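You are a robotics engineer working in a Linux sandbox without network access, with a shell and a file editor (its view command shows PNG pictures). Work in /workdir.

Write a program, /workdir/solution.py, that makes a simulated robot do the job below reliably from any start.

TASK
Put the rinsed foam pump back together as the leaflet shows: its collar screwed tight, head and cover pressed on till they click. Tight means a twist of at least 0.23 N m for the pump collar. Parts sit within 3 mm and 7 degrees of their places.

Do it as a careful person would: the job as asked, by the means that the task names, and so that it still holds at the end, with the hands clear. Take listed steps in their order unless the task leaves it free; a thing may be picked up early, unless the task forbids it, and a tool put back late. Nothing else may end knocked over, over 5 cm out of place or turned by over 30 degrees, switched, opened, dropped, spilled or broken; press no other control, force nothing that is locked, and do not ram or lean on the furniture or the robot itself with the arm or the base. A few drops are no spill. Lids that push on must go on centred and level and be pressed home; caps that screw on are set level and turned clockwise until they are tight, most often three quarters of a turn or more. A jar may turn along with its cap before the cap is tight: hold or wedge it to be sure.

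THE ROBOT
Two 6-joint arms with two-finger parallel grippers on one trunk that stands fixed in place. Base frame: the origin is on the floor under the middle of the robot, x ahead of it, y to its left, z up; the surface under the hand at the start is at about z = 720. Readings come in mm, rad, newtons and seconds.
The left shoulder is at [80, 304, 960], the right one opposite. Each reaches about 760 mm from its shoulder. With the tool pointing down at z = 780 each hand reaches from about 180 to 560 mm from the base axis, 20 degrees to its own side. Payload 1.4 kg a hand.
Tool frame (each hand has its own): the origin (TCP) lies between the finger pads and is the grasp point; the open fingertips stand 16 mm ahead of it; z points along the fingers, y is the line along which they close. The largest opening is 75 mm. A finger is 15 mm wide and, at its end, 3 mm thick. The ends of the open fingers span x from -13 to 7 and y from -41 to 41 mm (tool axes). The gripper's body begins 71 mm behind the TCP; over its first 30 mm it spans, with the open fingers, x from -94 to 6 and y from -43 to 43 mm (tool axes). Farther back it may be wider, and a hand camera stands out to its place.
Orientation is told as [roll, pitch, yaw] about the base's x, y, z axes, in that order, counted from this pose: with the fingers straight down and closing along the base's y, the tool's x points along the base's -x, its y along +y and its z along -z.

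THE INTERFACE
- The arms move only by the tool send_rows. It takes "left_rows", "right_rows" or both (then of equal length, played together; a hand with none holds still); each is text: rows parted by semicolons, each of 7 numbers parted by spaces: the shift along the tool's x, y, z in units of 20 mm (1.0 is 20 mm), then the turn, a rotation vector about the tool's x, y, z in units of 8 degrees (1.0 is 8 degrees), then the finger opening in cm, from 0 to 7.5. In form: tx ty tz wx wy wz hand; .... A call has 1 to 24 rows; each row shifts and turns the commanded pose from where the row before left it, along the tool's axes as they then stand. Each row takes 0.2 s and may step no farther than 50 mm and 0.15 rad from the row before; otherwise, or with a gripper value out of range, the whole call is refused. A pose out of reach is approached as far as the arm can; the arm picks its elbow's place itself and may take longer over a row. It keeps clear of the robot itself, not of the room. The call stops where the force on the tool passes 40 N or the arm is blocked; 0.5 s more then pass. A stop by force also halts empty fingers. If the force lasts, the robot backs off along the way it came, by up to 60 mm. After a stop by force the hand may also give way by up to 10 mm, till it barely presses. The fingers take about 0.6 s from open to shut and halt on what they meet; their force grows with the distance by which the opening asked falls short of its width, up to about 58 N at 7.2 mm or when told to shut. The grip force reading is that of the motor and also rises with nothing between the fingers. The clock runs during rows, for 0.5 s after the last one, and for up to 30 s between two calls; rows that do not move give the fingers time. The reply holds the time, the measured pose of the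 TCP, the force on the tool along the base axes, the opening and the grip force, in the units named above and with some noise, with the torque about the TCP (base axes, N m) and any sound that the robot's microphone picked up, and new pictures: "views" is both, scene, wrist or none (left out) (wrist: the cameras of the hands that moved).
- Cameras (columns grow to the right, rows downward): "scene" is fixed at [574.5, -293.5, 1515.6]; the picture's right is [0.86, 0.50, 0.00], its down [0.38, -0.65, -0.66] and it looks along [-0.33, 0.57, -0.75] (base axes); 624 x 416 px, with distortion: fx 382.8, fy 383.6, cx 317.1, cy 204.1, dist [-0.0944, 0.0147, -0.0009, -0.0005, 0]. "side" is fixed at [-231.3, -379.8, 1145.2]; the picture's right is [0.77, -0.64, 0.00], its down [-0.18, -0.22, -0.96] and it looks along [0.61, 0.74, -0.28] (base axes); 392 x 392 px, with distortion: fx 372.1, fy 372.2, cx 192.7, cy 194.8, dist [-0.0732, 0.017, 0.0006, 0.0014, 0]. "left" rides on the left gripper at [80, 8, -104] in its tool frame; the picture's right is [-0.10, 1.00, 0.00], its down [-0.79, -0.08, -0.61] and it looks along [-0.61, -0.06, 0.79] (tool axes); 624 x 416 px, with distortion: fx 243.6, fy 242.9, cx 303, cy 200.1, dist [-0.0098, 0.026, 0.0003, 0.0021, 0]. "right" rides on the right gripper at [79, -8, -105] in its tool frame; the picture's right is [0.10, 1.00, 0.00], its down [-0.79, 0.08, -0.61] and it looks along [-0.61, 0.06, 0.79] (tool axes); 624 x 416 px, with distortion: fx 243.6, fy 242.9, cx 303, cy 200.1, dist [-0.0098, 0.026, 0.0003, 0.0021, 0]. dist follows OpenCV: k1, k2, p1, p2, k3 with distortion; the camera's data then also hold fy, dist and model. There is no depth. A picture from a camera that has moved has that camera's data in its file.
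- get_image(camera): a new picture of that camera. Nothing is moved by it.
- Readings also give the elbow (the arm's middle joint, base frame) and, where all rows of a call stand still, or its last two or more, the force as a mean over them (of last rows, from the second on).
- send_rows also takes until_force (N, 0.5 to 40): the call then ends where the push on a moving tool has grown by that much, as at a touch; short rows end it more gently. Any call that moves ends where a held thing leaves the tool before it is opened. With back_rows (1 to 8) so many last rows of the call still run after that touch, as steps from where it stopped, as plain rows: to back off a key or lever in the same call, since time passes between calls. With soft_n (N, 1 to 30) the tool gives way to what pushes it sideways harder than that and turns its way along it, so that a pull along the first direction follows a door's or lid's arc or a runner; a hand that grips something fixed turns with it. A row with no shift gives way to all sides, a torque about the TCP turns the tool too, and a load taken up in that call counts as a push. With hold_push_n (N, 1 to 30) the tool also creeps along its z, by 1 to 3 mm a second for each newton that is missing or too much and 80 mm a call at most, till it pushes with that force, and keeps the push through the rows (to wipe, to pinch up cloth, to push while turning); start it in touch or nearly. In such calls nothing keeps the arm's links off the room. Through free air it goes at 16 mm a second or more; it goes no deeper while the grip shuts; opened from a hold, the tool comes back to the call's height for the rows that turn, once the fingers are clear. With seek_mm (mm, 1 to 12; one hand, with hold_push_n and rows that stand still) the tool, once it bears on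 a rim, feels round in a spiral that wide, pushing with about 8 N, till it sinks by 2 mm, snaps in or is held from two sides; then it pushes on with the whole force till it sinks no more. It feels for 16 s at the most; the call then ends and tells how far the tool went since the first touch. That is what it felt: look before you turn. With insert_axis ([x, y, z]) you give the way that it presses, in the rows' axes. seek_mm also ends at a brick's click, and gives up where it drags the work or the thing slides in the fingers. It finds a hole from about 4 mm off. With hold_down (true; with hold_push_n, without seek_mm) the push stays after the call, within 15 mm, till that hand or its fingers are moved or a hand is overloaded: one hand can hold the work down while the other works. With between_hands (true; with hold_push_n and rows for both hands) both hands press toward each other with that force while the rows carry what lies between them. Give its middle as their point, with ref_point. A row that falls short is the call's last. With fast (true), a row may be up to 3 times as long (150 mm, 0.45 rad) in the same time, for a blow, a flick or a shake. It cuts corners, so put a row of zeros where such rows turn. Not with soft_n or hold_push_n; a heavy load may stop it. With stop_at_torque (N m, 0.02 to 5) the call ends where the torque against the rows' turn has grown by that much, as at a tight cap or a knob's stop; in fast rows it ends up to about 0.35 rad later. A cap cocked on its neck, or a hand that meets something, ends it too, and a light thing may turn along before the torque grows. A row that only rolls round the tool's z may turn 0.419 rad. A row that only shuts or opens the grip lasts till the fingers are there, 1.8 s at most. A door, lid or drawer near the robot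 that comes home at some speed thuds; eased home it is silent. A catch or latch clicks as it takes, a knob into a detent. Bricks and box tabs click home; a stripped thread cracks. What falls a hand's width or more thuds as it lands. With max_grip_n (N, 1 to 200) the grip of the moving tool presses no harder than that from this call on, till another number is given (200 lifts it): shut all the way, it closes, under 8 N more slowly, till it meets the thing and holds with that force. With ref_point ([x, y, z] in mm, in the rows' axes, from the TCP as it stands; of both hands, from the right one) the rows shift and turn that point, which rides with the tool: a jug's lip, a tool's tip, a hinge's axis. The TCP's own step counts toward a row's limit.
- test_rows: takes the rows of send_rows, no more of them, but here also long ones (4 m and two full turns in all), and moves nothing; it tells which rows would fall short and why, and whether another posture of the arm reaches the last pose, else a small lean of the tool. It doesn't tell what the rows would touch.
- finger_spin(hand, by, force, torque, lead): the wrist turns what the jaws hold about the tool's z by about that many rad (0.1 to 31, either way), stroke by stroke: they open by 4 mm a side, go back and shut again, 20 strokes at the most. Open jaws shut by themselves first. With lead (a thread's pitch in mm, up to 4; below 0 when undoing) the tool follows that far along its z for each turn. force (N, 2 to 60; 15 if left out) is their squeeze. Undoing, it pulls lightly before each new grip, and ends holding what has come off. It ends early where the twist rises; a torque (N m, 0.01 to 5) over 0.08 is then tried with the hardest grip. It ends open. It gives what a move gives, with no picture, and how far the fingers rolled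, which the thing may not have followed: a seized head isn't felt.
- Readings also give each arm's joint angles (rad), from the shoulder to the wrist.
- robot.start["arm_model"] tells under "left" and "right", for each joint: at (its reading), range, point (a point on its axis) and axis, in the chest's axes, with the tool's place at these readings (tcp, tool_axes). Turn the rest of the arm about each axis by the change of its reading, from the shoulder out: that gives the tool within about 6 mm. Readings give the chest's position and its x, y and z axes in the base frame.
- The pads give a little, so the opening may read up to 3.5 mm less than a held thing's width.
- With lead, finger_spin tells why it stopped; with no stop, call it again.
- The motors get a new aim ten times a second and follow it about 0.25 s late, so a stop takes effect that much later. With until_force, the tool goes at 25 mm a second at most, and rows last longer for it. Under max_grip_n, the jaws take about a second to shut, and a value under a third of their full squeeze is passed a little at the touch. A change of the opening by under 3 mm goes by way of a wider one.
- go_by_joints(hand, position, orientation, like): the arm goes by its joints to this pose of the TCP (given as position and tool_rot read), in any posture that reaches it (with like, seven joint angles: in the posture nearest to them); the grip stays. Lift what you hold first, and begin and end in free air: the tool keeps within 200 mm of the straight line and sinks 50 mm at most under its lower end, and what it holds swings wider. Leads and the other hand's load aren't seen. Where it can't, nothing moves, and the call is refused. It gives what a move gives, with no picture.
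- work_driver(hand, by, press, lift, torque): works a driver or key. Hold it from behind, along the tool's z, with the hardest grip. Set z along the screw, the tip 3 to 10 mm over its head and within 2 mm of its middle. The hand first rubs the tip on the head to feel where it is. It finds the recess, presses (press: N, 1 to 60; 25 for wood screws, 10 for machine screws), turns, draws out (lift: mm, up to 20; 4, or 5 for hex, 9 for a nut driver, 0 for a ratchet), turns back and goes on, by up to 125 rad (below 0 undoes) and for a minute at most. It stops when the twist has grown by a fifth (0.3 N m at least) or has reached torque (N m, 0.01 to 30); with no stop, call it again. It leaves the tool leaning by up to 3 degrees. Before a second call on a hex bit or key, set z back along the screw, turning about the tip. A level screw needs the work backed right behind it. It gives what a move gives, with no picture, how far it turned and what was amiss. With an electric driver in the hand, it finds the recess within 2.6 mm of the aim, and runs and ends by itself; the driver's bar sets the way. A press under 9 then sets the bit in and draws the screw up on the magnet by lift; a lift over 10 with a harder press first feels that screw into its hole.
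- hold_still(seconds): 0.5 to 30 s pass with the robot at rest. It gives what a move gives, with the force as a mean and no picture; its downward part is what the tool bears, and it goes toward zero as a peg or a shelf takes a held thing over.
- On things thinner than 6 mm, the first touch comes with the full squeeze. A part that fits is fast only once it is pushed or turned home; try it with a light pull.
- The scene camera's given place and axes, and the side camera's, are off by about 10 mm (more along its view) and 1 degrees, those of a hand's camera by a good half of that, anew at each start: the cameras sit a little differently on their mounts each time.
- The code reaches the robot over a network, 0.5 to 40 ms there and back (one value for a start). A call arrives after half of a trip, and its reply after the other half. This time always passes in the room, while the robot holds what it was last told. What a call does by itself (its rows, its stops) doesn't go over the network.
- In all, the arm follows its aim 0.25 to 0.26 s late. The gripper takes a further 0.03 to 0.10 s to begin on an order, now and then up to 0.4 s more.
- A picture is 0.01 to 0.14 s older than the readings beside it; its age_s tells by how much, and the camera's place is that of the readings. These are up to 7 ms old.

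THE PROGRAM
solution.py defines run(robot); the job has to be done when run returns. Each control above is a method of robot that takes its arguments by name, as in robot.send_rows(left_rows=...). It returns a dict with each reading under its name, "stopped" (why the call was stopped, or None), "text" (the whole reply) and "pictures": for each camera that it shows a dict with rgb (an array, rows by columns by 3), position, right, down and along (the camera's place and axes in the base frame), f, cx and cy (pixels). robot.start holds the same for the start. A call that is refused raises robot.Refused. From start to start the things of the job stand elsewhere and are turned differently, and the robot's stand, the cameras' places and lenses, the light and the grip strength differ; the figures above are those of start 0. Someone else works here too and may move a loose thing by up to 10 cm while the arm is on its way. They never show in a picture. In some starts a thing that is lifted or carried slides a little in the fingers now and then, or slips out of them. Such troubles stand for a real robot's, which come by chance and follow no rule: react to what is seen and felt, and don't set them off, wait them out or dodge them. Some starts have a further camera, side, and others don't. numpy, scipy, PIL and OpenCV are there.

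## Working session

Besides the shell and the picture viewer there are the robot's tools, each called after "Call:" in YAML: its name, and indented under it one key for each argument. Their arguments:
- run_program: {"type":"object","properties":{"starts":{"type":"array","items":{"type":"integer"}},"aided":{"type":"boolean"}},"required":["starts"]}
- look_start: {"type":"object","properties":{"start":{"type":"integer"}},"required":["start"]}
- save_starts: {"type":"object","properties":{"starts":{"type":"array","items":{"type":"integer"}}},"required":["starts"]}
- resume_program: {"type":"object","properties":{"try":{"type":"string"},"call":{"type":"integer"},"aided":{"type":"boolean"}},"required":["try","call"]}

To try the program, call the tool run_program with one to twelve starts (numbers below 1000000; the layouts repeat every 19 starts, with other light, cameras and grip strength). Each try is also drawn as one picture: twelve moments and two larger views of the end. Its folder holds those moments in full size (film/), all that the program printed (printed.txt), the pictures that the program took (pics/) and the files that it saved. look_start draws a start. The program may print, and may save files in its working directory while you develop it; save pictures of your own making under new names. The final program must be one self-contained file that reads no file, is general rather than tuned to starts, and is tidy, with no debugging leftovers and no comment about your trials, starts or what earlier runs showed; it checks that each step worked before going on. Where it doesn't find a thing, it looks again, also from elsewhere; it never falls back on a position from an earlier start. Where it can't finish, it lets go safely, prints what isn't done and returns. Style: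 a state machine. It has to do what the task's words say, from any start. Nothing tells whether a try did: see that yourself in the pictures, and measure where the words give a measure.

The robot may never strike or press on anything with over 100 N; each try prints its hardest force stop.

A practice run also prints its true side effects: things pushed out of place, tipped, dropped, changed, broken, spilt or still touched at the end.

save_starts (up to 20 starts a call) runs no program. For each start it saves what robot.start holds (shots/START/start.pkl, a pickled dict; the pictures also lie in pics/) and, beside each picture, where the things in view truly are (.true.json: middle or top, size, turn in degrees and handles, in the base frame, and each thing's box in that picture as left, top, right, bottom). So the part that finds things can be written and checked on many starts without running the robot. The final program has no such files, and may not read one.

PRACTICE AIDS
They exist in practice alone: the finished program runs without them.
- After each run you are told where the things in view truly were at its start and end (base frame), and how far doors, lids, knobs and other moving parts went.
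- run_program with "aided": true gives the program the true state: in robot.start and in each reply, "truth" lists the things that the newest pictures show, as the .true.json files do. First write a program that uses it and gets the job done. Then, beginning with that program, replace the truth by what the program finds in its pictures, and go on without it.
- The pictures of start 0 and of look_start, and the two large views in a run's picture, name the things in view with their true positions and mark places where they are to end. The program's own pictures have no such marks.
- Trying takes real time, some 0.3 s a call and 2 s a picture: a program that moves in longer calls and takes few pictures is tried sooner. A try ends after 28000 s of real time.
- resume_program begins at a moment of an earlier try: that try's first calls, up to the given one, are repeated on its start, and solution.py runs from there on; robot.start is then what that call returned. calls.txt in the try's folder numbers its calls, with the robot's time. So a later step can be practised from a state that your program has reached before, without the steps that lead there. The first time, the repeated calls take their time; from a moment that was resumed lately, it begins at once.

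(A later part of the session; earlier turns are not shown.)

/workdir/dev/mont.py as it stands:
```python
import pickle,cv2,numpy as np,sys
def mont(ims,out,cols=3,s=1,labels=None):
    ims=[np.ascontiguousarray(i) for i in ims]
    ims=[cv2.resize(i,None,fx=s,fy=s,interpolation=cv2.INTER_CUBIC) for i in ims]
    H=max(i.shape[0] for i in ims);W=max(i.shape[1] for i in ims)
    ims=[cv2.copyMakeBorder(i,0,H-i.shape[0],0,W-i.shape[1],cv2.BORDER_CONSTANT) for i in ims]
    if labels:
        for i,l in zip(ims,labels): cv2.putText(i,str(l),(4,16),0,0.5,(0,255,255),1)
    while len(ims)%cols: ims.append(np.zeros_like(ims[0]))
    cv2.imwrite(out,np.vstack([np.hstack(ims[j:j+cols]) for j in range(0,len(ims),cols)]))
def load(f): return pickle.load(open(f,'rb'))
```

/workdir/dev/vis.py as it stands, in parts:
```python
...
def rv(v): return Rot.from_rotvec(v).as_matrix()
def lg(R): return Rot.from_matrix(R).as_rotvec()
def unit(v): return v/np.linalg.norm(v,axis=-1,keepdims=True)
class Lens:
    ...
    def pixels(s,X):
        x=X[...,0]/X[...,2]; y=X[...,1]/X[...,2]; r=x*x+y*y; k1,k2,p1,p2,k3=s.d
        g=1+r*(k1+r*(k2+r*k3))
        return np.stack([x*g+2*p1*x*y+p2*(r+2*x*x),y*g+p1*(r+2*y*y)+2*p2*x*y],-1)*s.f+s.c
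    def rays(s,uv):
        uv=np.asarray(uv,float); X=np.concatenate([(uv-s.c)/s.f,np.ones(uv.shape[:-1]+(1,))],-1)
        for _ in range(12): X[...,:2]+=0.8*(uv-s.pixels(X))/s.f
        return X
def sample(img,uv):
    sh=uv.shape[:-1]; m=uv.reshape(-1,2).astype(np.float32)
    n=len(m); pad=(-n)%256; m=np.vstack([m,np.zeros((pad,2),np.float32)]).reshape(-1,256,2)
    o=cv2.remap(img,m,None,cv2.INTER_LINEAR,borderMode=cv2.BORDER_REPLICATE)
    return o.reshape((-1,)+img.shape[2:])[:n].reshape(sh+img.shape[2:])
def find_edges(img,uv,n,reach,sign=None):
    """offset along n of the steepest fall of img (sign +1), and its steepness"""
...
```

```bash
cd /workdir; cat >> dev/vis.py <<'EOF'

class Solid:
    """A solid of revolution; the profile runs from the foot's middle up the outside and down the inside."""
    def __init__(s,profile,tint,clear=False):
        s.P=np.array(profile,float); s.tint=np.array(tint,np.float32); s.clear=clear
        s.h=s.P[:,1].max(); s.r=s.P[:,0].max()
        m=np.zeros((int(s.h*5)+12,int(s.r*5)+12),np.uint8)
        Q=s.P.copy(); Q[Q[:,0]==0,0]=-1
        cv2.fillPoly(m,[np.round((Q*5+[0,5])*16).astype(np.int32)],1,shift=4)
        s.full=m>0; s.core=cv2.erode(m,np.ones((3,3),np.uint8),borderType=cv2.BORDER_REPLICATE)>0
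    def inside(s,X,grid):
        i=np.clip(np.round(X[...,2]*5+5).astype(int),0,grid.shape[0]-1)
        j=np.minimum(np.round(np.hypot(X[...,0],X[...,1])*5).astype(int),grid.shape[1]-1)
        return grid[i,j]
    def edges(s,eye,step):
        """points, tangents, outward ways (zero for inner edges) in own axes, as seen from eye"""
        rho=np.hypot(*eye[:2]); az=np.arctan2(eye[1],eye[0]); X=[];T=[];N=[]
        D=np.diff(s.P,axis=0); nrm=unit(np.c_[D[:,1],-D[:,0]])
        for k,((r0,h0),(dr,dh),(nr,nh)) in enumerate(zip(s.P,D,nrm)):
            if abs(nr)>1e-3:
                n=max(1,int(np.hypot(dr,dh)/step)); f=(np.arange(n)+.5)/n; r=r0+f*dr; h=h0+f*dh
                c=(r0-nh*(eye[2]-h0)/nr)/rho
                if abs(c)<1 and nr>0:
                    for th in (az+np.arccos(c),az-np.arccos(c)):
                        e=np.array([np.cos(th),np.sin(th)])
                        X.append(np.c_[r[:,None]*e,h]); T.append(np.tile(unit(np.r_[dr*e,dh]),(n,1))); N.append(np.tile(np.r_[nr*e,nh],(n,1)))
            if k and r0>0 and nrm[k-1][0]*nh-nrm[k-1][1]*nr>0:
                n=max(6,int(2*np.pi*r0/step)); th=az+(np.arange(n)+.5)*2*np.pi/n; e=np.c_[np.cos(th),np.sin(th)]
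                x=np.c_[r0*e,np.full(n,h0)]; n1=np.c_[nrm[k-1][0]*e,np.full(n,nrm[k-1][1])]; n2=np.c_[nr*e,np.full(n,nh)]
                f1=((eye-x)*n1).sum(1)>0; f2=((eye-x)*n2).sum(1)>0; rim=f1!=f2
                keep=rim|(f1&f2&(nrm[k-1]@nrm[k]<0.8))|s.clear
                X.append(x[keep]); T.append(np.c_[-e[:,1],e[:,0],np.zeros(n)][keep]); N.append(((n1+n2)*rim[:,None])[keep])
        X,T,N=np.vstack(X),np.vstack(T),np.vstack(N)
        d=unit(eye-X); span=np.hypot(s.h,2*s.r); t=np.arange(0.8,span,0.8)
        if not s.clear:
            ok=~s.inside(X[:,None]+t[None,:,None]*d[:,None],s.core).any(1); X,T,N,d=X[ok],T[ok],N[ok],d[ok]
        out=np.cross(T,d); out=unit(out)*np.sign((out*N).sum(1))[:,None]
        t=np.arange(-span,span,0.8)
        free=~s.inside((X+out*0.8)[:,None]+t[None,:,None]*d[:,None],s.full).any(1)
        return X,T,out*free[:,None]
def frame(a):
    a=unit(np.asarray(a,float)); x=unit(np.cross([0,1,0] if abs(a[1])<0.9 else [1,0,0],a)); return np.c_[x,np.cross(a,x),a]
class View:
    def __init__(s,pic,c,R,mask=None):
        s.lens=Lens(pic); s.c=np.array(c,float); s.R=R; rgb=pic['rgb'].astype(np.float32); s.raw=pic['rgb']
        g=rgb.reshape(-1,3)[::7]; g=g[g.min(1)>50]; w=np.median(g/g.mean(1,keepdims=True),0)
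        s.rgb=(rgb/w).astype(np.float32); s.grey=s.rgb.mean(2); s.mask=np.zeros(s.grey.shape,np.float32) if mask is None else mask
    def px(s,X): return s.lens.pixels((X-s.c)@s.R)
    def ray(s,uv): return unit(s.lens.rays(uv)@s.R.T)
    def free(s,uv):
        H,W=s.grey.shape
        return (uv[...,0]>3)&(uv[...,0]<W-4)&(uv[...,1]>3)&(uv[...,1]<H-4)&(sample(s.mask,uv)<0.5)
def measure(view,solid,o,A,reach,inner=True):
    """model edge points (own axes), picture normals, found pixels, weights"""
    eye=(view.c-o)@A; scale=view.lens.f[0]/np.linalg.norm(eye-[0,0,solid.h/2])
    X,T,O=solid.edges(eye,2.5/scale)
    W=o+X@A.T; ok=((W-view.c)@view.R[:,2]>0.45*np.linalg.norm(W-view.c,axis=1)); X,T,O,W=X[ok],T[ok],O[ok],W[ok]
    uv=view.px(W); ok=view.free(uv) if len(uv) else np.zeros(0,bool)
    if not inner: ok&=O.any(1)
    if ok.sum()<4: return None
    X,T,O,W,uv=X[ok],T[ok],O[ok],W[ok],uv[ok]
    t=unit(view.px(W+0.1*T@A.T)-uv+1e-9); n=t[:,::-1]*[1,-1]; sg=np.sign(((view.px(W+0.1*O@A.T)-uv)*n).sum(1))*O.any(1)
    off,st=find_edges(view.rgb@solid.tint,uv,n,reach,sg)
    o2,s2=find_edges(view.grey,uv,n,reach,sg*0)
    off=np.where(sg==0,o2,off); st=np.where(sg==0,s2,st)
    ref=max(np.percentile(st[sg!=0],70),1) if (sg!=0).any() else 10
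    w=np.where(sg==0,0.4*np.clip(st/8,0,1),np.clip(st/(0.6*ref),0,1))**2
    return X,n,uv+off[:,None]*n,w,sg,ref
def fit(views,solid,o,a,sig_p=(30,30,30),sig_a=0.01,reaches=(6,4,2.5,1.5,1.5)):
    o0=o=np.array(o,float); A=frame(a); A0=A; mid=np.array([0,0,solid.h/2])
    for reach in reaches:
        ms=[(v,measure(v,solid,o,A,reach,reach<2)) for v in views]; ms=[(v,m) for v,m in ms if m]
        if not ms: return None
        for _ in range(3):
            Js=[];rs=[];ws=[]
            for v,(X,n,p,w,sg,ref) in ms:
                W=o+X@A.T; uv=v.px(W); G=np.stack([((v.px(W+0.1*e)-uv)*n).sum(1)/0.1 for e in np.eye(3)],1)
                Js.append(np.c_[G,np.cross((X-mid)@A.T,G)@A[:,:2]]); r=((p-uv)*n).sum(1); rs.append(r); ws.append(w/(1+(r/(0.3*reach))**2))
            Jm,r,w=np.vstack(Js),np.concatenate(rs),np.concatenate(ws)
            pw=1/np.r_[sig_p,sig_a,sig_a]**2; e=np.r_[o0+A0@mid-o-A@mid,np.cross(A[:,2],A0[:,2])@A[:,:2]]
            H=Jm.T@(Jm*w[:,None]); d=np.linalg.solve(H+np.diag(pw),Jm.T@(w*r)+pw*e)
            c=o+A@mid+d[:3]; A=rv(A[:,:2]@d[3:])@A; o=c-A@mid
    sg=np.concatenate([m[4] for v,m in ms]); w0=np.concatenate([m[3] for v,m in ms])
    good=((np.abs(r)<0.8)&(w0>0.25))[sg!=0]
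    return dict(o=o,a=A[:,2],A=A,q=good.mean() if len(good) else 0,n=good.sum(),H=H,ms=ms,ref=max(m[5] for v,m in ms))
def draw(view,ms,k=3,box=None):
    im=cv2.resize(view.raw[:,:,::-1],None,fx=k,fy=k,interpolation=cv2.INTER_CUBIC)
    for solid,o,a in ms:
        A=frame(a); eye=(view.c-o)@A; X,T,O=solid.edges(eye,2.0*np.linalg.norm(eye)/243)
        for u,s_ in zip(view.px(o+X@A.T),O.any(1)):
            if np.abs(u).max()<2000: cv2.circle(im,tuple(np.round(((u+.5)*k-.5)*16).astype(int)),12,(255,0,255) if s_ else (0,255,0),-1,cv2.LINE_AA,4)
    if box is not None:
        x,y,w=[int(b*k) for b in box]; im=cv2.copyMakeBorder(im,w,w,w,w,0)[y:y+2*w,x:x+2*w]
    return im[::-1,::-1]
SOL=dict(
 bottle=Solid([(0,0),(27,0),(29,2),(29,90),(26,97),(20,102),(20,118),(16.5,118),(16.5,100),(26,90),(26,3),(0,3)],(.33,.33,.33)),
 barrel=Solid([(0,0),(3,0),(3,42),(7.5,44),(7.5,72),(16,76),(16,106),(19,106),(19,114),(14,114),(14,80),(5.5,76),(5.5,50),(0,50)],(-1,0,1)),
 piston=Solid([(0,0),(13.5,0),(13.5,8),(6.5,8),(6.5,47),(4.5,47),(4.5,10),(0,10)],(-.5,1,-.5)),
 collar=Solid([(21,0),(25.5,0),(25.5,13),(23.5,13),(23.5,23),(10,23),(10,30),(7,30),(7,20),(21,20),(21,0)],(.5,.5,-1)),
 head=Solid([(0,0),(9,0),(9,17),(15.5,19),(15.5,27),(13.5,29),(0,29)],(-.33,-.33,-.33)),
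 mesh=Solid([(0,0),(3.5,0),(3.5,8),(6,8),(6,20),(0,20)],(1,0,-1)),
 cover=Solid([(0,0),(26,0),(26,51),(23,54),(0,54)],(.33,.33,.33),True),
 pin=Solid([(0,0),(2.5,0),(2.5,24),(5,24),(5,28),(3,28),(3,45),(2,46),(0,46)],(1,-.5,-.5)),
)
EOF
cat > dev/errs.py <<'EOF'
import sys; sys.path.insert(0,'/workdir/dev')
from vis import *; from mont import *; from base import rot,Kin,J
from scipy.optimize import least_squares
np.set_printoptions(suppress=True,linewidth=200,precision=2)
V,M,NOM=load('/workdir/dev/fing.pkl')
def gmask(L,c,Rc,sg,gap):
    m=np.zeros((416,624),np.uint8); side=np.r_[-np.ones(7),np.ones(7)]
    W=(V+side[:,None]*[0,gap/2,0])*[1,sg,1]
    uv=L.pixels((W-c)@Rc)
    for u in (uv[:7],uv[7:]): cv2.fillConvexPoly(m,cv2.convexHull(u.astype(np.int32)),1)
    B=np.array([[6,-65,-58],[6,65,-58],[6,65,-95],[6,-65,-95]]); cv2.fillConvexPoly(m,L.pixels((B-c)@Rc).astype(np.int32),1)
    return cv2.dilate(m,np.ones((7,7),np.uint8)).astype(np.float32)
def blobs(v):
    r,g,b=[v.rgb[...,i] for i in range(3)]; s=r+g+b+30
    ms=dict(piston=(g-np.maximum(r,b))/s>0.07,collar=((g-b)/s>0.15)&(g>0.66*r),mesh=((r-b)/s>0.2)&(g<0.62*r)&((g-b)/s>0.06),pin=((r-g)/s>0.14)&((g-b)/s<0.04),barrel=((b-r)/s>0.13)&((g-r)/s>0.08))
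    out={}
    for k,m in ms.items():
        n,lab,st,ce=cv2.connectedComponentsWithStats((m&(v.mask<.5)).astype(np.uint8)); out[k]=[(ce[i],st[i,4]) for i in range(1,n) if st[i,4]>10]
    return out
def truth(s):
    import json,glob
    th={}
    for f in glob.glob(f'/workdir/shots/{s}/pics/*.true.json'):
        for t in json.load(open(f))['things']: th[t['name'].split()[-1]]=t
    T={}
    for k,t in th.items():
        y,ti=np.radians([t['yaw'],t['tilt']]); a=np.array([np.sin(y)*np.sin(ti),-np.cos(y)*np.sin(ti),np.cos(ti)])
        T[k]=(np.array(t['centre'])-a*t['size'][2]/2,a)
    return T
def mkview(d,s,h):
    c,Rc=NOM[h]; m=M[(s,h)]; c=c+m[:3]; Rc=Rc@rv(m[3:]/100); r=d['r']; R=rot(r[h+'_tool_rot']); p=np.array(r[h+'_position'])
    return View(d['pic'],p+R@c,R@Rc,gmask(Lens(d['pic']),c,Rc,1 if h=='left' else -1,r[h+'_finger_gap'])),p,R,c,Rc
if __name__=='__main__':
  out=[]; ims=[]
  for s in (0,13):
    T=truth(s)
    for h,N in (('left',36),('right',14)):
      for k in range(N):
        d=load(f'/workdir/runs/005_start{s}/{h}{k:02d}.pkl'); v,p,R,c,Rc=mkview(d,s,h)
        B=blobs(v); P=[]
        for n in B:
            X=T[n][0]+T[n][1]*SOL[n].h*dict(barrel=.72,pin=.7).get(n,.5)
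            if (X-v.c)@v.R[:,2]<50: continue
            u=v.px(X); cand=[b for b in B[n] if np.linalg.norm(b[0]-u)<35]
            if cand and v.free(u[None])[0]: P.append((X,max(cand,key=lambda b:b[1])[0]))
        if len(P)<2: continue
        c0,R0=v.c.copy(),v.R.copy()
        def setp(x): v.c=c0+x[:3]; v.R=rv(x[3:]/100)@R0
        def res(x): setp(x); return np.r_[np.concatenate([v.px(X)-u for X,u in P]),x[:3]/3,x[3:]/4]
        x=least_squares(res,np.zeros(6),loss='soft_l1').x; setp(x)
        for reach in (5,3,2,1.5,1.5):
            ms=[(n,measure(v,SOL[n],T[n][0],frame(T[n][1]),reach,reach<2)) for n in SOL]; ms=[(n,m) for n,m in ms if m]
            def res(x): setp(x); return np.r_[np.concatenate([((v.px(T[n][0]+m[0]@frame(T[n][1]).T)-m[2])*m[1]).sum(1)*np.sqrt(m[3]) for n,m in ms]),x[:3]/30,x[3:]/30]
            sol=least_squares(res,x,loss='cauchy',f_scale=0.3*reach); x=sol.x; setp(x)
        Rt=v.R@Rc.T; pt=v.c-Rt@c; cov=np.linalg.inv(sol.jac.T@sol.jac)
        out.append(dict(s=s,h=h,k=k,q=np.array(d['r'][h+'_joint angles'])[J],p=p,R=R,pt=pt,Rt=Rt,n=len(ms),cov=cov,c=v.c.copy(),Rv=v.R.copy(),pic={a:b for a,b in d['pic'].items() if a!='rgb'}))
        if k<12: print(s,h,k,len(ms),out[-1]['q'],'dp',pt-p,'dR tool',np.degrees(lg(R.T@Rt)),'sd',np.sqrt(np.diag(cov))[3:].max().round(2),np.median(np.abs(sol.fun)).round(2))
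        if k in(1,3) and h=='left': ims.append(draw(v,[(SOL[n],*T[n]) for n in SOL],1.5))
  pickle.dump(out,open('/workdir/dev/errs.pkl','wb')); mont(ims,'/workdir/pics/m.png',2)
EOF
time python3 dev/errs.py
```

```text
0 left 0 7 [-0.28  0.15  1.99  1.    1.32 -0.74] dp [2.27 4.29 1.72] dR tool [-3.21 -1.61  4.48] sd 0.62 0.17
0 left 1 7 [0.3  0.58 1.31 1.34 1.51 1.02] dp [-1.22 -1.56 -1.52] dR tool [ 2.58 -3.26  3.73] sd 0.54 0.13
0 left 2 6 [ 0.09 -0.32  2.37  0.81  1.55 -0.4 ] dp [0.57 0.36 4.21] dR tool [-2.4  -3.24  3.59] sd 0.63 0.14
0 left 3 6 [ 0.76 -0.03  2.    1.13  1.64  1.65] dp [-4.06 -4.76  2.89] dR tool [ 3.83 -1.15  3.38] sd 1.11 0.14
0 left 4 5 [ 0.06  0.4   1.53  1.02  1.38 -0.54] dp [ 5.36 -5.88 15.36] dR tool [-4.08 -1.1   5.4 ] sd 0.67 0.11
0 left 5 6 [0.42 0.46 1.66 1.19 1.54 0.26] dp [ 2.29 -3.44 -3.1 ] dR tool [-0.52 -4.35  3.47] sd 0.71 0.15
0 left 6 4 [ 0.1  -0.07  2.13  1.16  1.63 -0.55] dp [ 6.58  0.23 -1.02] dR tool [-2.47 -2.49  3.45] sd 0.77 0.2
0 left 7 5 [-0.02 -0.41  2.25  1.23  1.54 -0.54] dp [3.37 0.76 2.24] dR tool [-3.1  -2.77  3.75] sd 0.71 0.18
0 left 8 7 [ 0.22 -0.51  2.34  1.17  1.41 -0.16] dp [3.61 0.71 1.08] dR tool [-1.59 -3.36  4.21] sd 0.75 0.23
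0 left 9 6 [ 0.07  0.17  1.72  1.2   1.59 -0.65] dp [ 2.55 -2.2   1.53] dR tool [-2.91 -2.39  3.53] sd 0.86 0.19
0 left 10 6 [ 0.5   0.28  1.95  1.08  1.79 -0.34] dp [ 7.02 -8.1   0.43] dR tool [-1.45 -1.42  3.09] sd 1.24 0.11
0 left 11 6 [ 0.17  0.35  1.69  0.95  1.46 -0.86] dp [ 0.88 -1.7   5.84] dR tool [-3.84 -1.49  3.97] sd 0.76 0.17
0 right 0 6 [1.04 0.56 1.32 1.27 1.41 0.84] dp [11.65 -6.98 -3.74] dR tool [ 4.27  0.91 -0.4 ] sd 0.68 0.17
0 right 1 7 [0.76 0.93 0.64 1.22 1.55 0.12] dp [  0.74  -8.64 -11.47] dR tool [ 2.72  4.67 -1.51] sd 0.57 0.16
0 right 2 6 [0.96 0.33 1.66 1.06 1.51 0.52] dp [ 8.39 -9.29 -3.59] dR tool [ 3.86  2.25 -0.95] sd 0.73 0.16
0 right 3 7 [1.01 0.89 0.78 1.22 1.78 0.5 ] dp [  9.24 -10.24  -7.18] dR tool [ 3.5   2.84 -2.08] sd 0.59 0.16
0 right 4 6 [0.78 0.41 1.68 0.86 1.76 0.55] dp [ 4.9  -6.73 -2.52] dR tool [ 3.74  2.16 -2.37] sd 0.52 0.19
0 right 5 7 [1.24 0.25 1.89 0.89 1.87 1.17] dp [11.52 -9.98 -6.13] dR tool [ 4.72 -0.16 -2.52] sd 0.58 0.16
0 right 6 8 [1.15 0.31 1.65 1.15 1.8  0.85] dp [ 9.15 -6.8  -2.54] dR tool [ 4.28  1.01 -2.14] sd 0.64 0.16
0 right 7 3 [ 0.97  0.48  1.45  1.23  1.58 -0.16] dp [10.86 -8.26  4.13] dR tool [ 0.53  4.02 -1.7 ] sd 1.48 0.19
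0 right 8 5 [1.12 0.8  1.1  1.3  1.4  0.52] dp [  0.31 -19.97   3.1 ] dR tool [ 2.25 -2.   -1.78] sd 1.06 0.14
0 right 9 5 [ 0.81  0.76  1.02  1.38  1.68 -0.15] dp [ 6.03 -3.89  0.36] dR tool [ 1.61  4.03 -1.77] sd 1.12 0.17
0 right 10 8 [ 0.81  0.69  1.16  1.32  1.46 -1.19] dp [-0.64 -0.61 -0.91] dR tool [-1.19  4.93 -0.64] sd 0.81 0.24
0 right 11 7 [1.07 0.69 1.11 1.22 1.7  0.76] dp [ 9.93 -8.94 -5.45] dR tool [ 4.28  1.75 -1.68] sd 0.51 0.17
13 left 0 8 [-0.28  0.15  1.99  1.    1.32 -0.74] dp [-0.27  2.22  3.23] dR tool [-1.82 -0.37  1.39] sd 0.29 0.15
13 left 1 6 [0.3  0.58 1.3  1.35 1.51 1.02] dp [-0.64  2.99  0.61] dR tool [ 1.14 -1.38  0.97] sd 0.7 0.17
13 left 2 8 [ 0.09 -0.33  2.38  0.81  1.54 -0.4 ] dp [ 0.01 -0.06  4.13] dR tool [-1.3  -0.54  1.08] sd 0.29 0.2
13 left 3 8 [ 0.76 -0.02  2.    1.13  1.64  1.65] dp [0.72 3.69 1.  ] dR tool [ 1.75 -0.62  1.03] sd 0.75 0.17
13 left 4 4 [ 0.06  0.39  1.55  1.01  1.39 -0.54] dp [ 2.62 -2.92  5.09] dR tool [-1.41  0.78  1.27] sd 0.65 0.17
13 left 5 8 [0.43 0.45 1.67 1.18 1.54 0.27] dp [ 2.93 -0.07 -0.26] dR tool [-0.62 -2.37  1.28] sd 0.47 0.19
13 left 6 6 [ 0.1  -0.07  2.15  1.14  1.64 -0.55] dp [ 1.76 -0.14  3.52] dR tool [-1.45 -0.88  0.54] sd 0.39 0.12
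13 left 7 7 [-0.03 -0.41  2.25  1.23  1.54 -0.56] dp [-0.51  1.6   3.41] dR tool [-1.32 -0.73  0.75] sd 0.45 0.16
13 left 8 8 [ 0.21 -0.51  2.35  1.17  1.42 -0.17] dp [0.25 1.86 2.65] dR tool [-1.32 -1.2   1.07] sd 0.35 0.14
13 left 9 8 [ 0.07  0.16  1.72  1.19  1.6  -0.66] dp [ 0.32 -1.72  4.08] dR tool [-1.69 -0.49  1.05] sd 0.38 0.2
13 left 10 8 [ 0.49  0.27  1.96  1.08  1.79 -0.35] dp [ 2.09 -2.79  2.28] dR tool [-1.49 -0.85  0.61] sd 0.24 0.21
13 left 11 7 [ 0.16  0.35  1.7   0.94  1.45 -0.87] dp [-0.72 -1.6   4.16] dR tool [-1.94  0.25  1.32] sd 0.32 0.16
13 right 0 7 [1.03 0.56 1.32 1.28 1.41 0.83] dp [ 6.36 12.64 -0.44] dR tool [ 4.15 -1.35 -1.33] sd 0.8 0.21
13 right 1 6 [0.77 0.95 0.59 1.26 1.55 0.13] dp [-0.43  1.47  0.57] dR tool [ 2.51 -0.34 -2.36] sd 0.75 0.12
13 right 2 7 [0.98 0.34 1.64 1.07 1.51 0.53] dp [3.6  7.93 3.88] dR tool [ 4.09 -0.53 -1.91] sd 0.68 0.21
13 right 3 6 [1.01 0.91 0.73 1.25 1.78 0.5 ] dp [ 1.58  1.25 -1.02] dR tool [ 2.15 -1.31 -1.89] sd 0.35 0.15
13 right 4 5 [0.78 0.43 1.65 0.86 1.76 0.54] dp [ 0.67 -0.71  2.  ] dR tool [ 2.15 -1.83 -2.46] sd 0.64 0.13
13 right 5 8 [1.23 0.26 1.89 0.89 1.87 1.16] dp [ -0.73  -2.31 -11.41] dR tool [-1.55 -3.4  -0.49] sd 0.47 0.09
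13 right 6 8 [1.15 0.32 1.65 1.15 1.8  0.84] dp [1.32 5.31 1.67] dR tool [ 2.3  -2.39 -1.95] sd 0.46 0.15
13 right 7 5 [ 0.97  0.48  1.45  1.22  1.58 -0.16] dp [6.68 3.14 3.42] dR tool [ 1.97  0.65 -2.31] sd 1.25 0.22
13 right 8 6 [1.12 0.8  1.09 1.3  1.4  0.52] dp [ 8.27 10.75 -1.65] dR tool [ 3.97  0.75 -1.52] sd 0.72 0.16
13 right 9 7 [ 0.81  0.77  1.03  1.37  1.69 -0.15] dp [1.89 7.05 4.94] dR tool [ 3.44  0.89 -2.38] sd 0.53 0.19
13 right 10 6 [ 0.81  0.69  1.17  1.32  1.46 -1.19] dp [3.9  9.21 6.32] dR tool [ 1.    3.98 -2.65] sd 0.87 0.2
13 right 11 8 [1.07 0.7  1.1  1.22 1.7  0.76] dp [ 1.96  3.37 -1.64] dR tool [ 1.98 -2.08 -2.82] sd 0.45 0.19
real	1m13.676s
user	1m5.830s
sys	0m0.745s
```

View /workdir/pics/m.png

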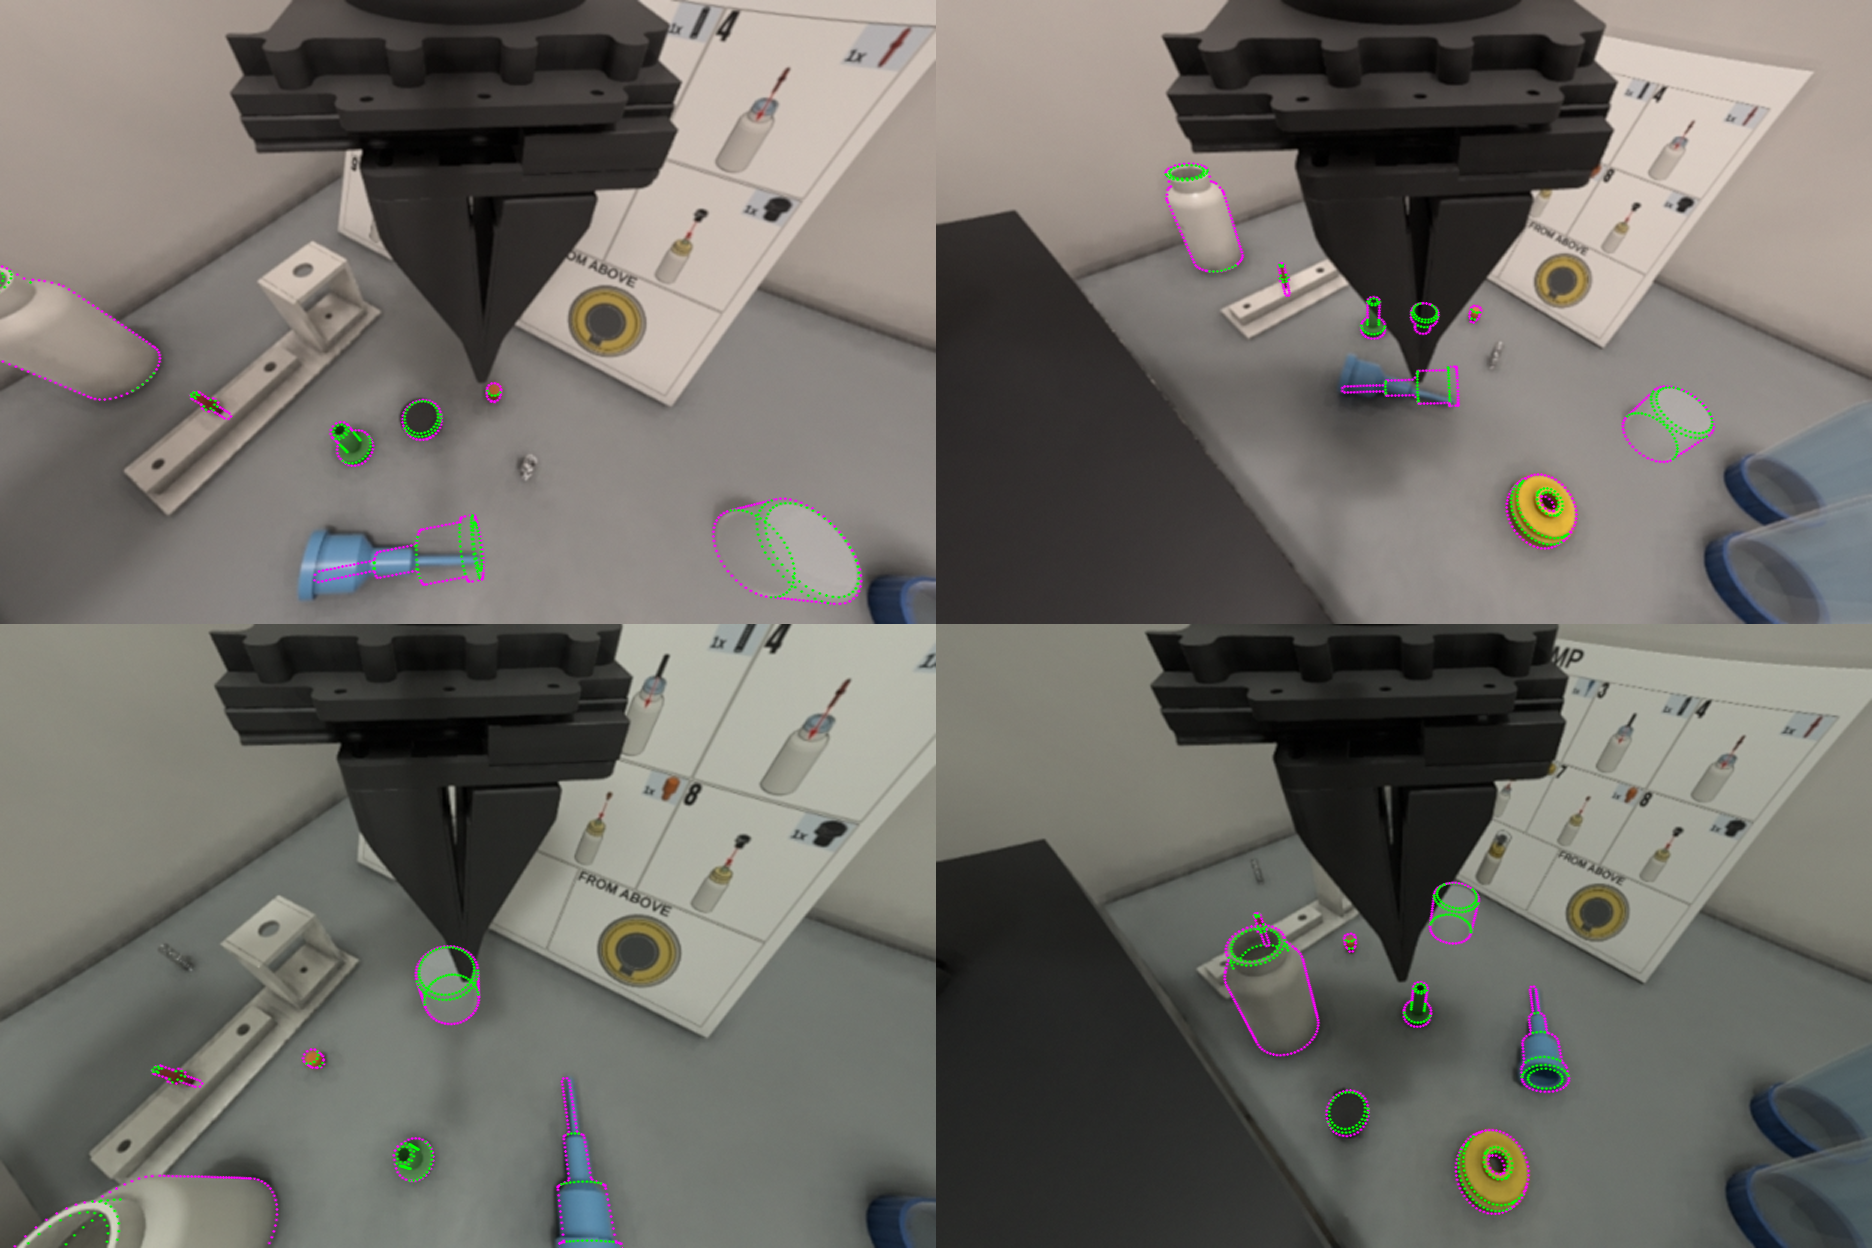

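```bash
cd /workdir; sed -i 's/for n in SOL\]; ms=\[(n,m)/for n in SOL if not(n=="barrel" and s==0)]; ms=[(n,m)/; s/if (X-v.c)@v.R\[:,2\]<50: continue/if (X-v.c)@v.R[:,2]<50 or (n=="barrel" and s==0): continue/' dev/errs.py; python3 dev/errs.py >/dev/null; cat > dev/errfit.py <<'EOF'
import sys; sys.path.insert(0,'/workdir/dev')
from errs import *
D=load('/workdir/dev/errs.pkl')
for s in (0,13):
  st=load(f'/workdir/shots/{s}/start.pkl')
  for h in ('left','right'):
    K=Kin(st,h); ds=[d for d in D if d['s']==s and d['h']==h]
    c,Rc=NOM[h]; m=M[(s,h)]; c=c+m[:3]; Rc=Rc@rv(m[3:]/100)
    e=np.array([np.r_[K.fk(d['q'])[0]-d['p'],np.degrees(lg(K.fk(d['q'])[1]@d['R'].T))] for d in ds]); print(s,h,len(ds),'fk-vs-read',e.mean(0),e.std(0))
    e=np.array([np.r_[d['R'].T@(d['pic']['position']-d['p']),np.degrees(lg(NOM[h][1].T@d['R'].T@np.array([d['pic'][k] for k in('right','down','along')]).T))] for d in ds]); print('  cam-vs-read',e.mean(0),e.std(0))
    def pred(x,d):
        P,Q,pts,axs=K.fk(d['q']); com=P-Q[:,2]*120-Q[:,0]*44
        tau=np.array([np.cross(com-pts[i],[0,0,-1])@axs[i] for i in range(6)])/300
        dq=x[:6]/100+np.r_[0,x[6]*tau[1],x[7]*tau[2],x[8]*tau[3],x[8]*tau[4],0]/100
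        P2,Q2,_,_=K.fk(d['q']+dq)
        R=Q2@Q.T@d['R']@rv(np.r_[x[15:17],0]/100); p=d['p']+P2-P+x[9:12]+R@x[12:15]
        return p,R
    for name,sig in (('joints',[9]*6+[0]*11),('+sag',[9]*9+[0]*8),('+base',[9]*6+[0]*3+[30]*3+[0]*5),('+tool',[9]*6+[0]*6+[30]*3+[0]*2),('all',[9]*9+[30]*6+[3,3])):
        def res(x,raw=False):
            o=[]
            for d in ds:
                p,R=pred(x,d); e=np.r_[p+R@c-d['c'],lg(R@Rc@d['Rv'].T)*100]
                o.append(np.r_[p-d['pt'],np.degrees(lg(R@d['Rt'].T))] if raw else np.linalg.solve(np.linalg.cholesky(d['cov']*0.3+np.diag([.3,.3,.3,.01,.01,.01])),e))
            return np.array(o) if raw else np.r_[np.concatenate(o),x/np.maximum(sig,1e-3)]
        so=least_squares(res,np.zeros(17),loss='soft_l1'); print('  ',name,round(so.cost,1),np.median(np.abs(res(so.x,True)),0),so.x)
EOF
python3 dev/errfit.py
```

```text
0 left 35 fk-vs-read [-0.18  0.04 -0.03 -0.01  0.02  0.01] [0.26 0.24 0.21 0.07 0.06 0.07]
  cam-vs-read [  79.5     7.8  -104.73    0.03   -0.02    0.03] [0.35 0.54 0.19 0.04 0.04 0.05]
   joints 466.6 [2.43 1.83 3.35 0.3  0.57 0.13] [ 2.14 -4.76  3.2  -4.49  2.08 -4.23  0.   -0.    0.   -0.    0.    0.    0.   -0.   -0.    0.    0.  ]
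   +sag 347.9 [2.74 1.78 2.12 0.18 0.6  0.15] [ 1.98 -6.92 11.59 -4.93  1.79 -4.44  2.62 -9.99 16.6  -0.   -0.    0.    0.   -0.   -0.    0.    0.  ]
   +base 254.5 [1.58 1.13 1.93 0.18 0.49 0.14] [  1.02  -1.21   0.53  -5.43   1.94  -5.34   0.     0.     0.   -10.52  -0.92   1.3   -0.    -0.    -0.     0.    -0.  ]
   +tool 351.7 [1.85 1.53 2.35 0.27 0.53 0.12] [  2.18  -2.6    6.16  -9.66   2.14  -4.17   0.    -0.    -0.    -0.     0.     0.     0.8   -1.19 -12.97   0.     0.  ]
   all 175.2 [1.71 0.7  1.64 0.22 0.49 0.11] [ 0.96 -2.88  3.96 -6.49  1.81 -5.42  1.26 -2.66  4.33 -9.78 -1.04 -3.14 -1.91  0.17 -5.95  0.09  0.26]
0 right 13 fk-vs-read [-0.1  -0.02  0.01 -0.01  0.   -0.02] [0.26 0.3  0.23 0.06 0.05 0.06]
  cam-vs-read [  79.59   -8.   -104.23    0.02   -0.04    0.04] [0.31 0.22 0.13 0.06 0.04 0.04]
   joints 174.7 [1.58 1.37 1.99 0.18 0.38 0.11] [-0.96  6.05 -7.25  7.85  3.82 -2.94 -0.    0.    0.    0.    0.    0.   -0.   -0.   -0.    0.    0.  ]
   +sag 157.8 [2.1  2.21 2.47 0.18 0.32 0.12] [-0.9   8.05 -6.61  7.45  4.   -2.84 -1.46 -0.73  7.87  0.    0.    0.   -0.   -0.   -0.    0.    0.  ]
   +base 128.6 [1.54 1.36 1.48 0.18 0.29 0.15] [-0.07  1.48 -1.51  6.98  3.71 -2.15  0.    0.    0.   10.12  7.56 -3.12 -0.   -0.   -0.   -0.    0.  ]
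   +tool 152.2 [1.09 2.34 2.46 0.12 0.31 0.11] [-0.79  5.38 -3.59  5.07  3.72 -2.77 -0.    0.    0.    0.    0.   -0.   -4.1  -0.73 -6.51  0.    0.  ]
   all 102.9 [0.61 1.03 1.17 0.26 0.25 0.19] [ 0.38 -0.64 -0.4   7.51  3.71 -1.72  0.89 -0.81  8.15 13.05  9.34 -9.88 -0.56 -1.17 -4.2  -0.15  0.02]
13 left 35 fk-vs-read [-0.05  0.13  0.05  0.   -0.    0.01] [0.25 0.24 0.23 0.05 0.07 0.05]
  cam-vs-read [  78.61    7.42 -105.47    0.03    0.05   -0.  ] [0.4  0.48 0.19 0.04 0.05 0.03]
   joints 336.9 [1.23 0.91 1.82 0.21 0.24 0.14] [ 1.02 -2.25  0.98 -0.96  1.75 -0.76  0.    0.    0.   -0.   -0.    0.   -0.   -0.   -0.    0.   -0.  ]
   +sag 278.3 [1.01 0.96 1.07 0.26 0.19 0.12] [ 1.01 -3.44  2.81 -1.15  1.7  -0.81  1.33 -2.24  8.82 -0.   -0.    0.   -0.   -0.   -0.   -0.   -0.  ]
   +base 302.5 [0.74 1.32 0.85 0.23 0.22 0.14] [ 0.44 -1.02  0.9  -2.1   1.71 -1.31  0.    0.    0.   -3.24 -1.26  2.84 -0.    0.   -0.    0.   -0.  ]
   +tool 285.9 [1.07 0.78 1.17 0.22 0.24 0.13] [ 0.96 -1.54  3.11 -3.85  1.75 -0.85  0.    0.    0.   -0.   -0.    0.   -1.25 -0.33 -7.03 -0.    0.  ]
   all 227.6 [0.52 0.77 0.53 0.24 0.16 0.14] [-0.05 -1.95  1.32 -2.83  1.65 -1.82  0.77  0.19  5.73 -4.33 -2.96  2.2  -1.7   1.15 -1.42  0.14  0.11]
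13 right 14 fk-vs-read [-0.06  0.17  0.03  0.03  0.   -0.02] [0.15 0.26 0.22 0.05 0.05 0.05]
  cam-vs-read [  79.6    -7.88 -104.31   -0.01    0.03   -0.02] [0.16 0.3  0.13 0.04 0.04 0.04]
   joints 195.5 [1.9  4.57 2.16 0.95 0.23 0.36] [ 1.97  1.28 -1.86  0.37  5.05 -2.06 -0.    0.    0.   -0.    0.    0.   -0.    0.   -0.    0.    0.  ]
   +sag 181.6 [1.85 4.65 2.01 1.06 0.24 0.35] [ 2.07  2.   -1.6   0.09  5.35 -1.92 -0.62 -0.22  6.9   0.    0.    0.   -0.    0.   -0.    0.   -0.  ]
   +base 185.6 [1.36 4.54 2.   0.92 0.27 0.33] [ 1.03  0.12 -0.2  -0.14  5.18 -2.94  0.    0.    0.   -2.5   5.11 -0.08 -0.   -0.   -0.    0.    0.  ]
   +tool 166.2 [1.44 2.67 1.71 0.78 0.23 0.35] [  1.71   2.04   1.95  -3.96   5.25  -2.37  -0.     0.     0.    -0.     0.    -0.    -1.9    0.71 -13.33   0.     0.  ]
   all 155.2 [1.05 2.94 2.07 0.72 0.21 0.35] [  0.99  -2.99   1.12  -0.43   5.27  -3.13   1.14   0.48  -1.49  -0.53   7.66 -15.38  -2.16  -0.88 -14.02   0.06   0.4 ]
```

```bash
cd /workdir; python3 -c "
import json,glob,pickle
names=set()
for i in range(19):
    th={}
    for f in glob.glob(f'shots/{i}/pics/*.true.json'):
        for t in json.load(open(f))['things']:
            th[(t['name'],tuple(t['centre']))]=t; names.add(t['name'])
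    print(i,[(t['name'],t['centre'],t['yaw']) for t in th.values() if t['name'] in('leaflet','drip grid')], sorted(tuple(map(int,t['centre'][:2])) for t in th.values() if t['name']=='filter housing'))
print(names)
import sys; sys.path.insert(0,'dev')
from mont import *
for n in ['leaf0','leaf3']: print([t for t in load(f'runs/004_start0/{n}.pkl')['truth'] if t['name'] in ('leaflet','parts holder')])
ss=[1,3,8,10,12,14]
mont([load(f'/workdir/shots/{s}/start.pkl')['pictures']['right']['rgb'][::-1,::-1,::-1] for s in ss],'/workdir/pics/m.png',3,1,ss)
"
```

```text
0 [('drip grid', [227.0, -200.0, 733.0], -90.0)] [(305, -145), (393, -145), (481, -145)]
1 [('drip grid', [227.0, -200.0, 733.0], -90.0)] [(305, -145), (393, -145), (481, -145)]
2 [('drip grid', [227.0, -200.0, 733.0], -90.0)] [(305, -145), (393, -145), (481, -145)]
3 [('drip grid', [277.0, -200.0, 733.0], -90.0)] [(355, -145), (443, -145), (531, -145)]
4 [('drip grid', [177.0, -200.0, 733.0], -90.0)] [(255, -145), (343, -145), (431, -145)]
5 [] []
6 [('drip grid', [227.0, -200.0, 733.0], -90.0)] [(305, -145), (393, -145), (481, -145)]
7 [('drip grid', [227.0, -200.0, 733.0], -90.0)] [(305, -145), (393, -145), (481, -145)]
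8 [('drip grid', [227.0, -250.0, 733.0], -90.0)] [(305, -195), (393, -195), (481, -195)]
9 [('leaflet', [591.0, 193.0, 853.0], -88.0), ('drip grid', [177.0, -250.0, 733.0], -90.0)] [(255, -195), (343, -195), (431, -195)]
10 [] []
11 [('drip grid', [227.0, -200.0, 733.0], -90.0)] [(305, -145), (393, -145), (481, -145)]
12 [] [(255, -245), (343, -245), (431, -245)]
13 [('drip grid', [227.0, -200.0, 733.0], -90.0)] [(305, -145), (393, -145), (481, -145)]
14 [('drip grid', [277.0, -200.0, 733.0], -90.0)] [(355, -145), (443, -145), (531, -145)]
15 [('drip grid', [227.0, -200.0, 733.0], -90.0)] [(305, -145), (393, -145), (481, -145)]
16 [('drip grid', [177.0, -200.0, 733.0], -90.0)] [(255, -145), (343, -145), (431, -145)]
17 [('drip grid', [227.0, -200.0, 733.0], -90.0)] [(305, -145), (393, -145), (481, -145)]
18 [('leaflet', [571.0, 207.0, 853.0], -89.0)] [(255, -195), (343, -195), (431, -195)]
{'pump collar', 'sediment cartridge', 'pump barrel', 'leaflet', 'seal rest', 'parts holder', 'water filter base', 'valve pin', 'pump cover', 'seal ring', 'filter housing', 'foam mesh', 'pump head', 'pump spring', 'pump piston', 'carbon cartridge', 'ceramic cartridge', 'pump bottle', 'drip grid'}
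[{'name': 'parts holder', 'centre': [371.0, 351.0, 762.0], 'size': [60.0, 230.0, 84.0], 'yaw': -91.0, 'tilt': 0, 'foot_top_z': [720.0, 804.0]}, {'name': 'leaflet', 'centre': [643.0, 238.0, 853.0], 'size': [420.0, 193.0, 265.0], 'yaw': -91.0, 'tilt': 0, 'foot_top_z': [720.0, 985.0]}]
[{'name': 'leaflet', 'centre': [643.0, 238.0, 853.0], 'size': [420.0, 193.0, 265.0], 'yaw': -91.0, 'tilt': 0, 'foot_top_z': [720.0, 985.0]}]
```

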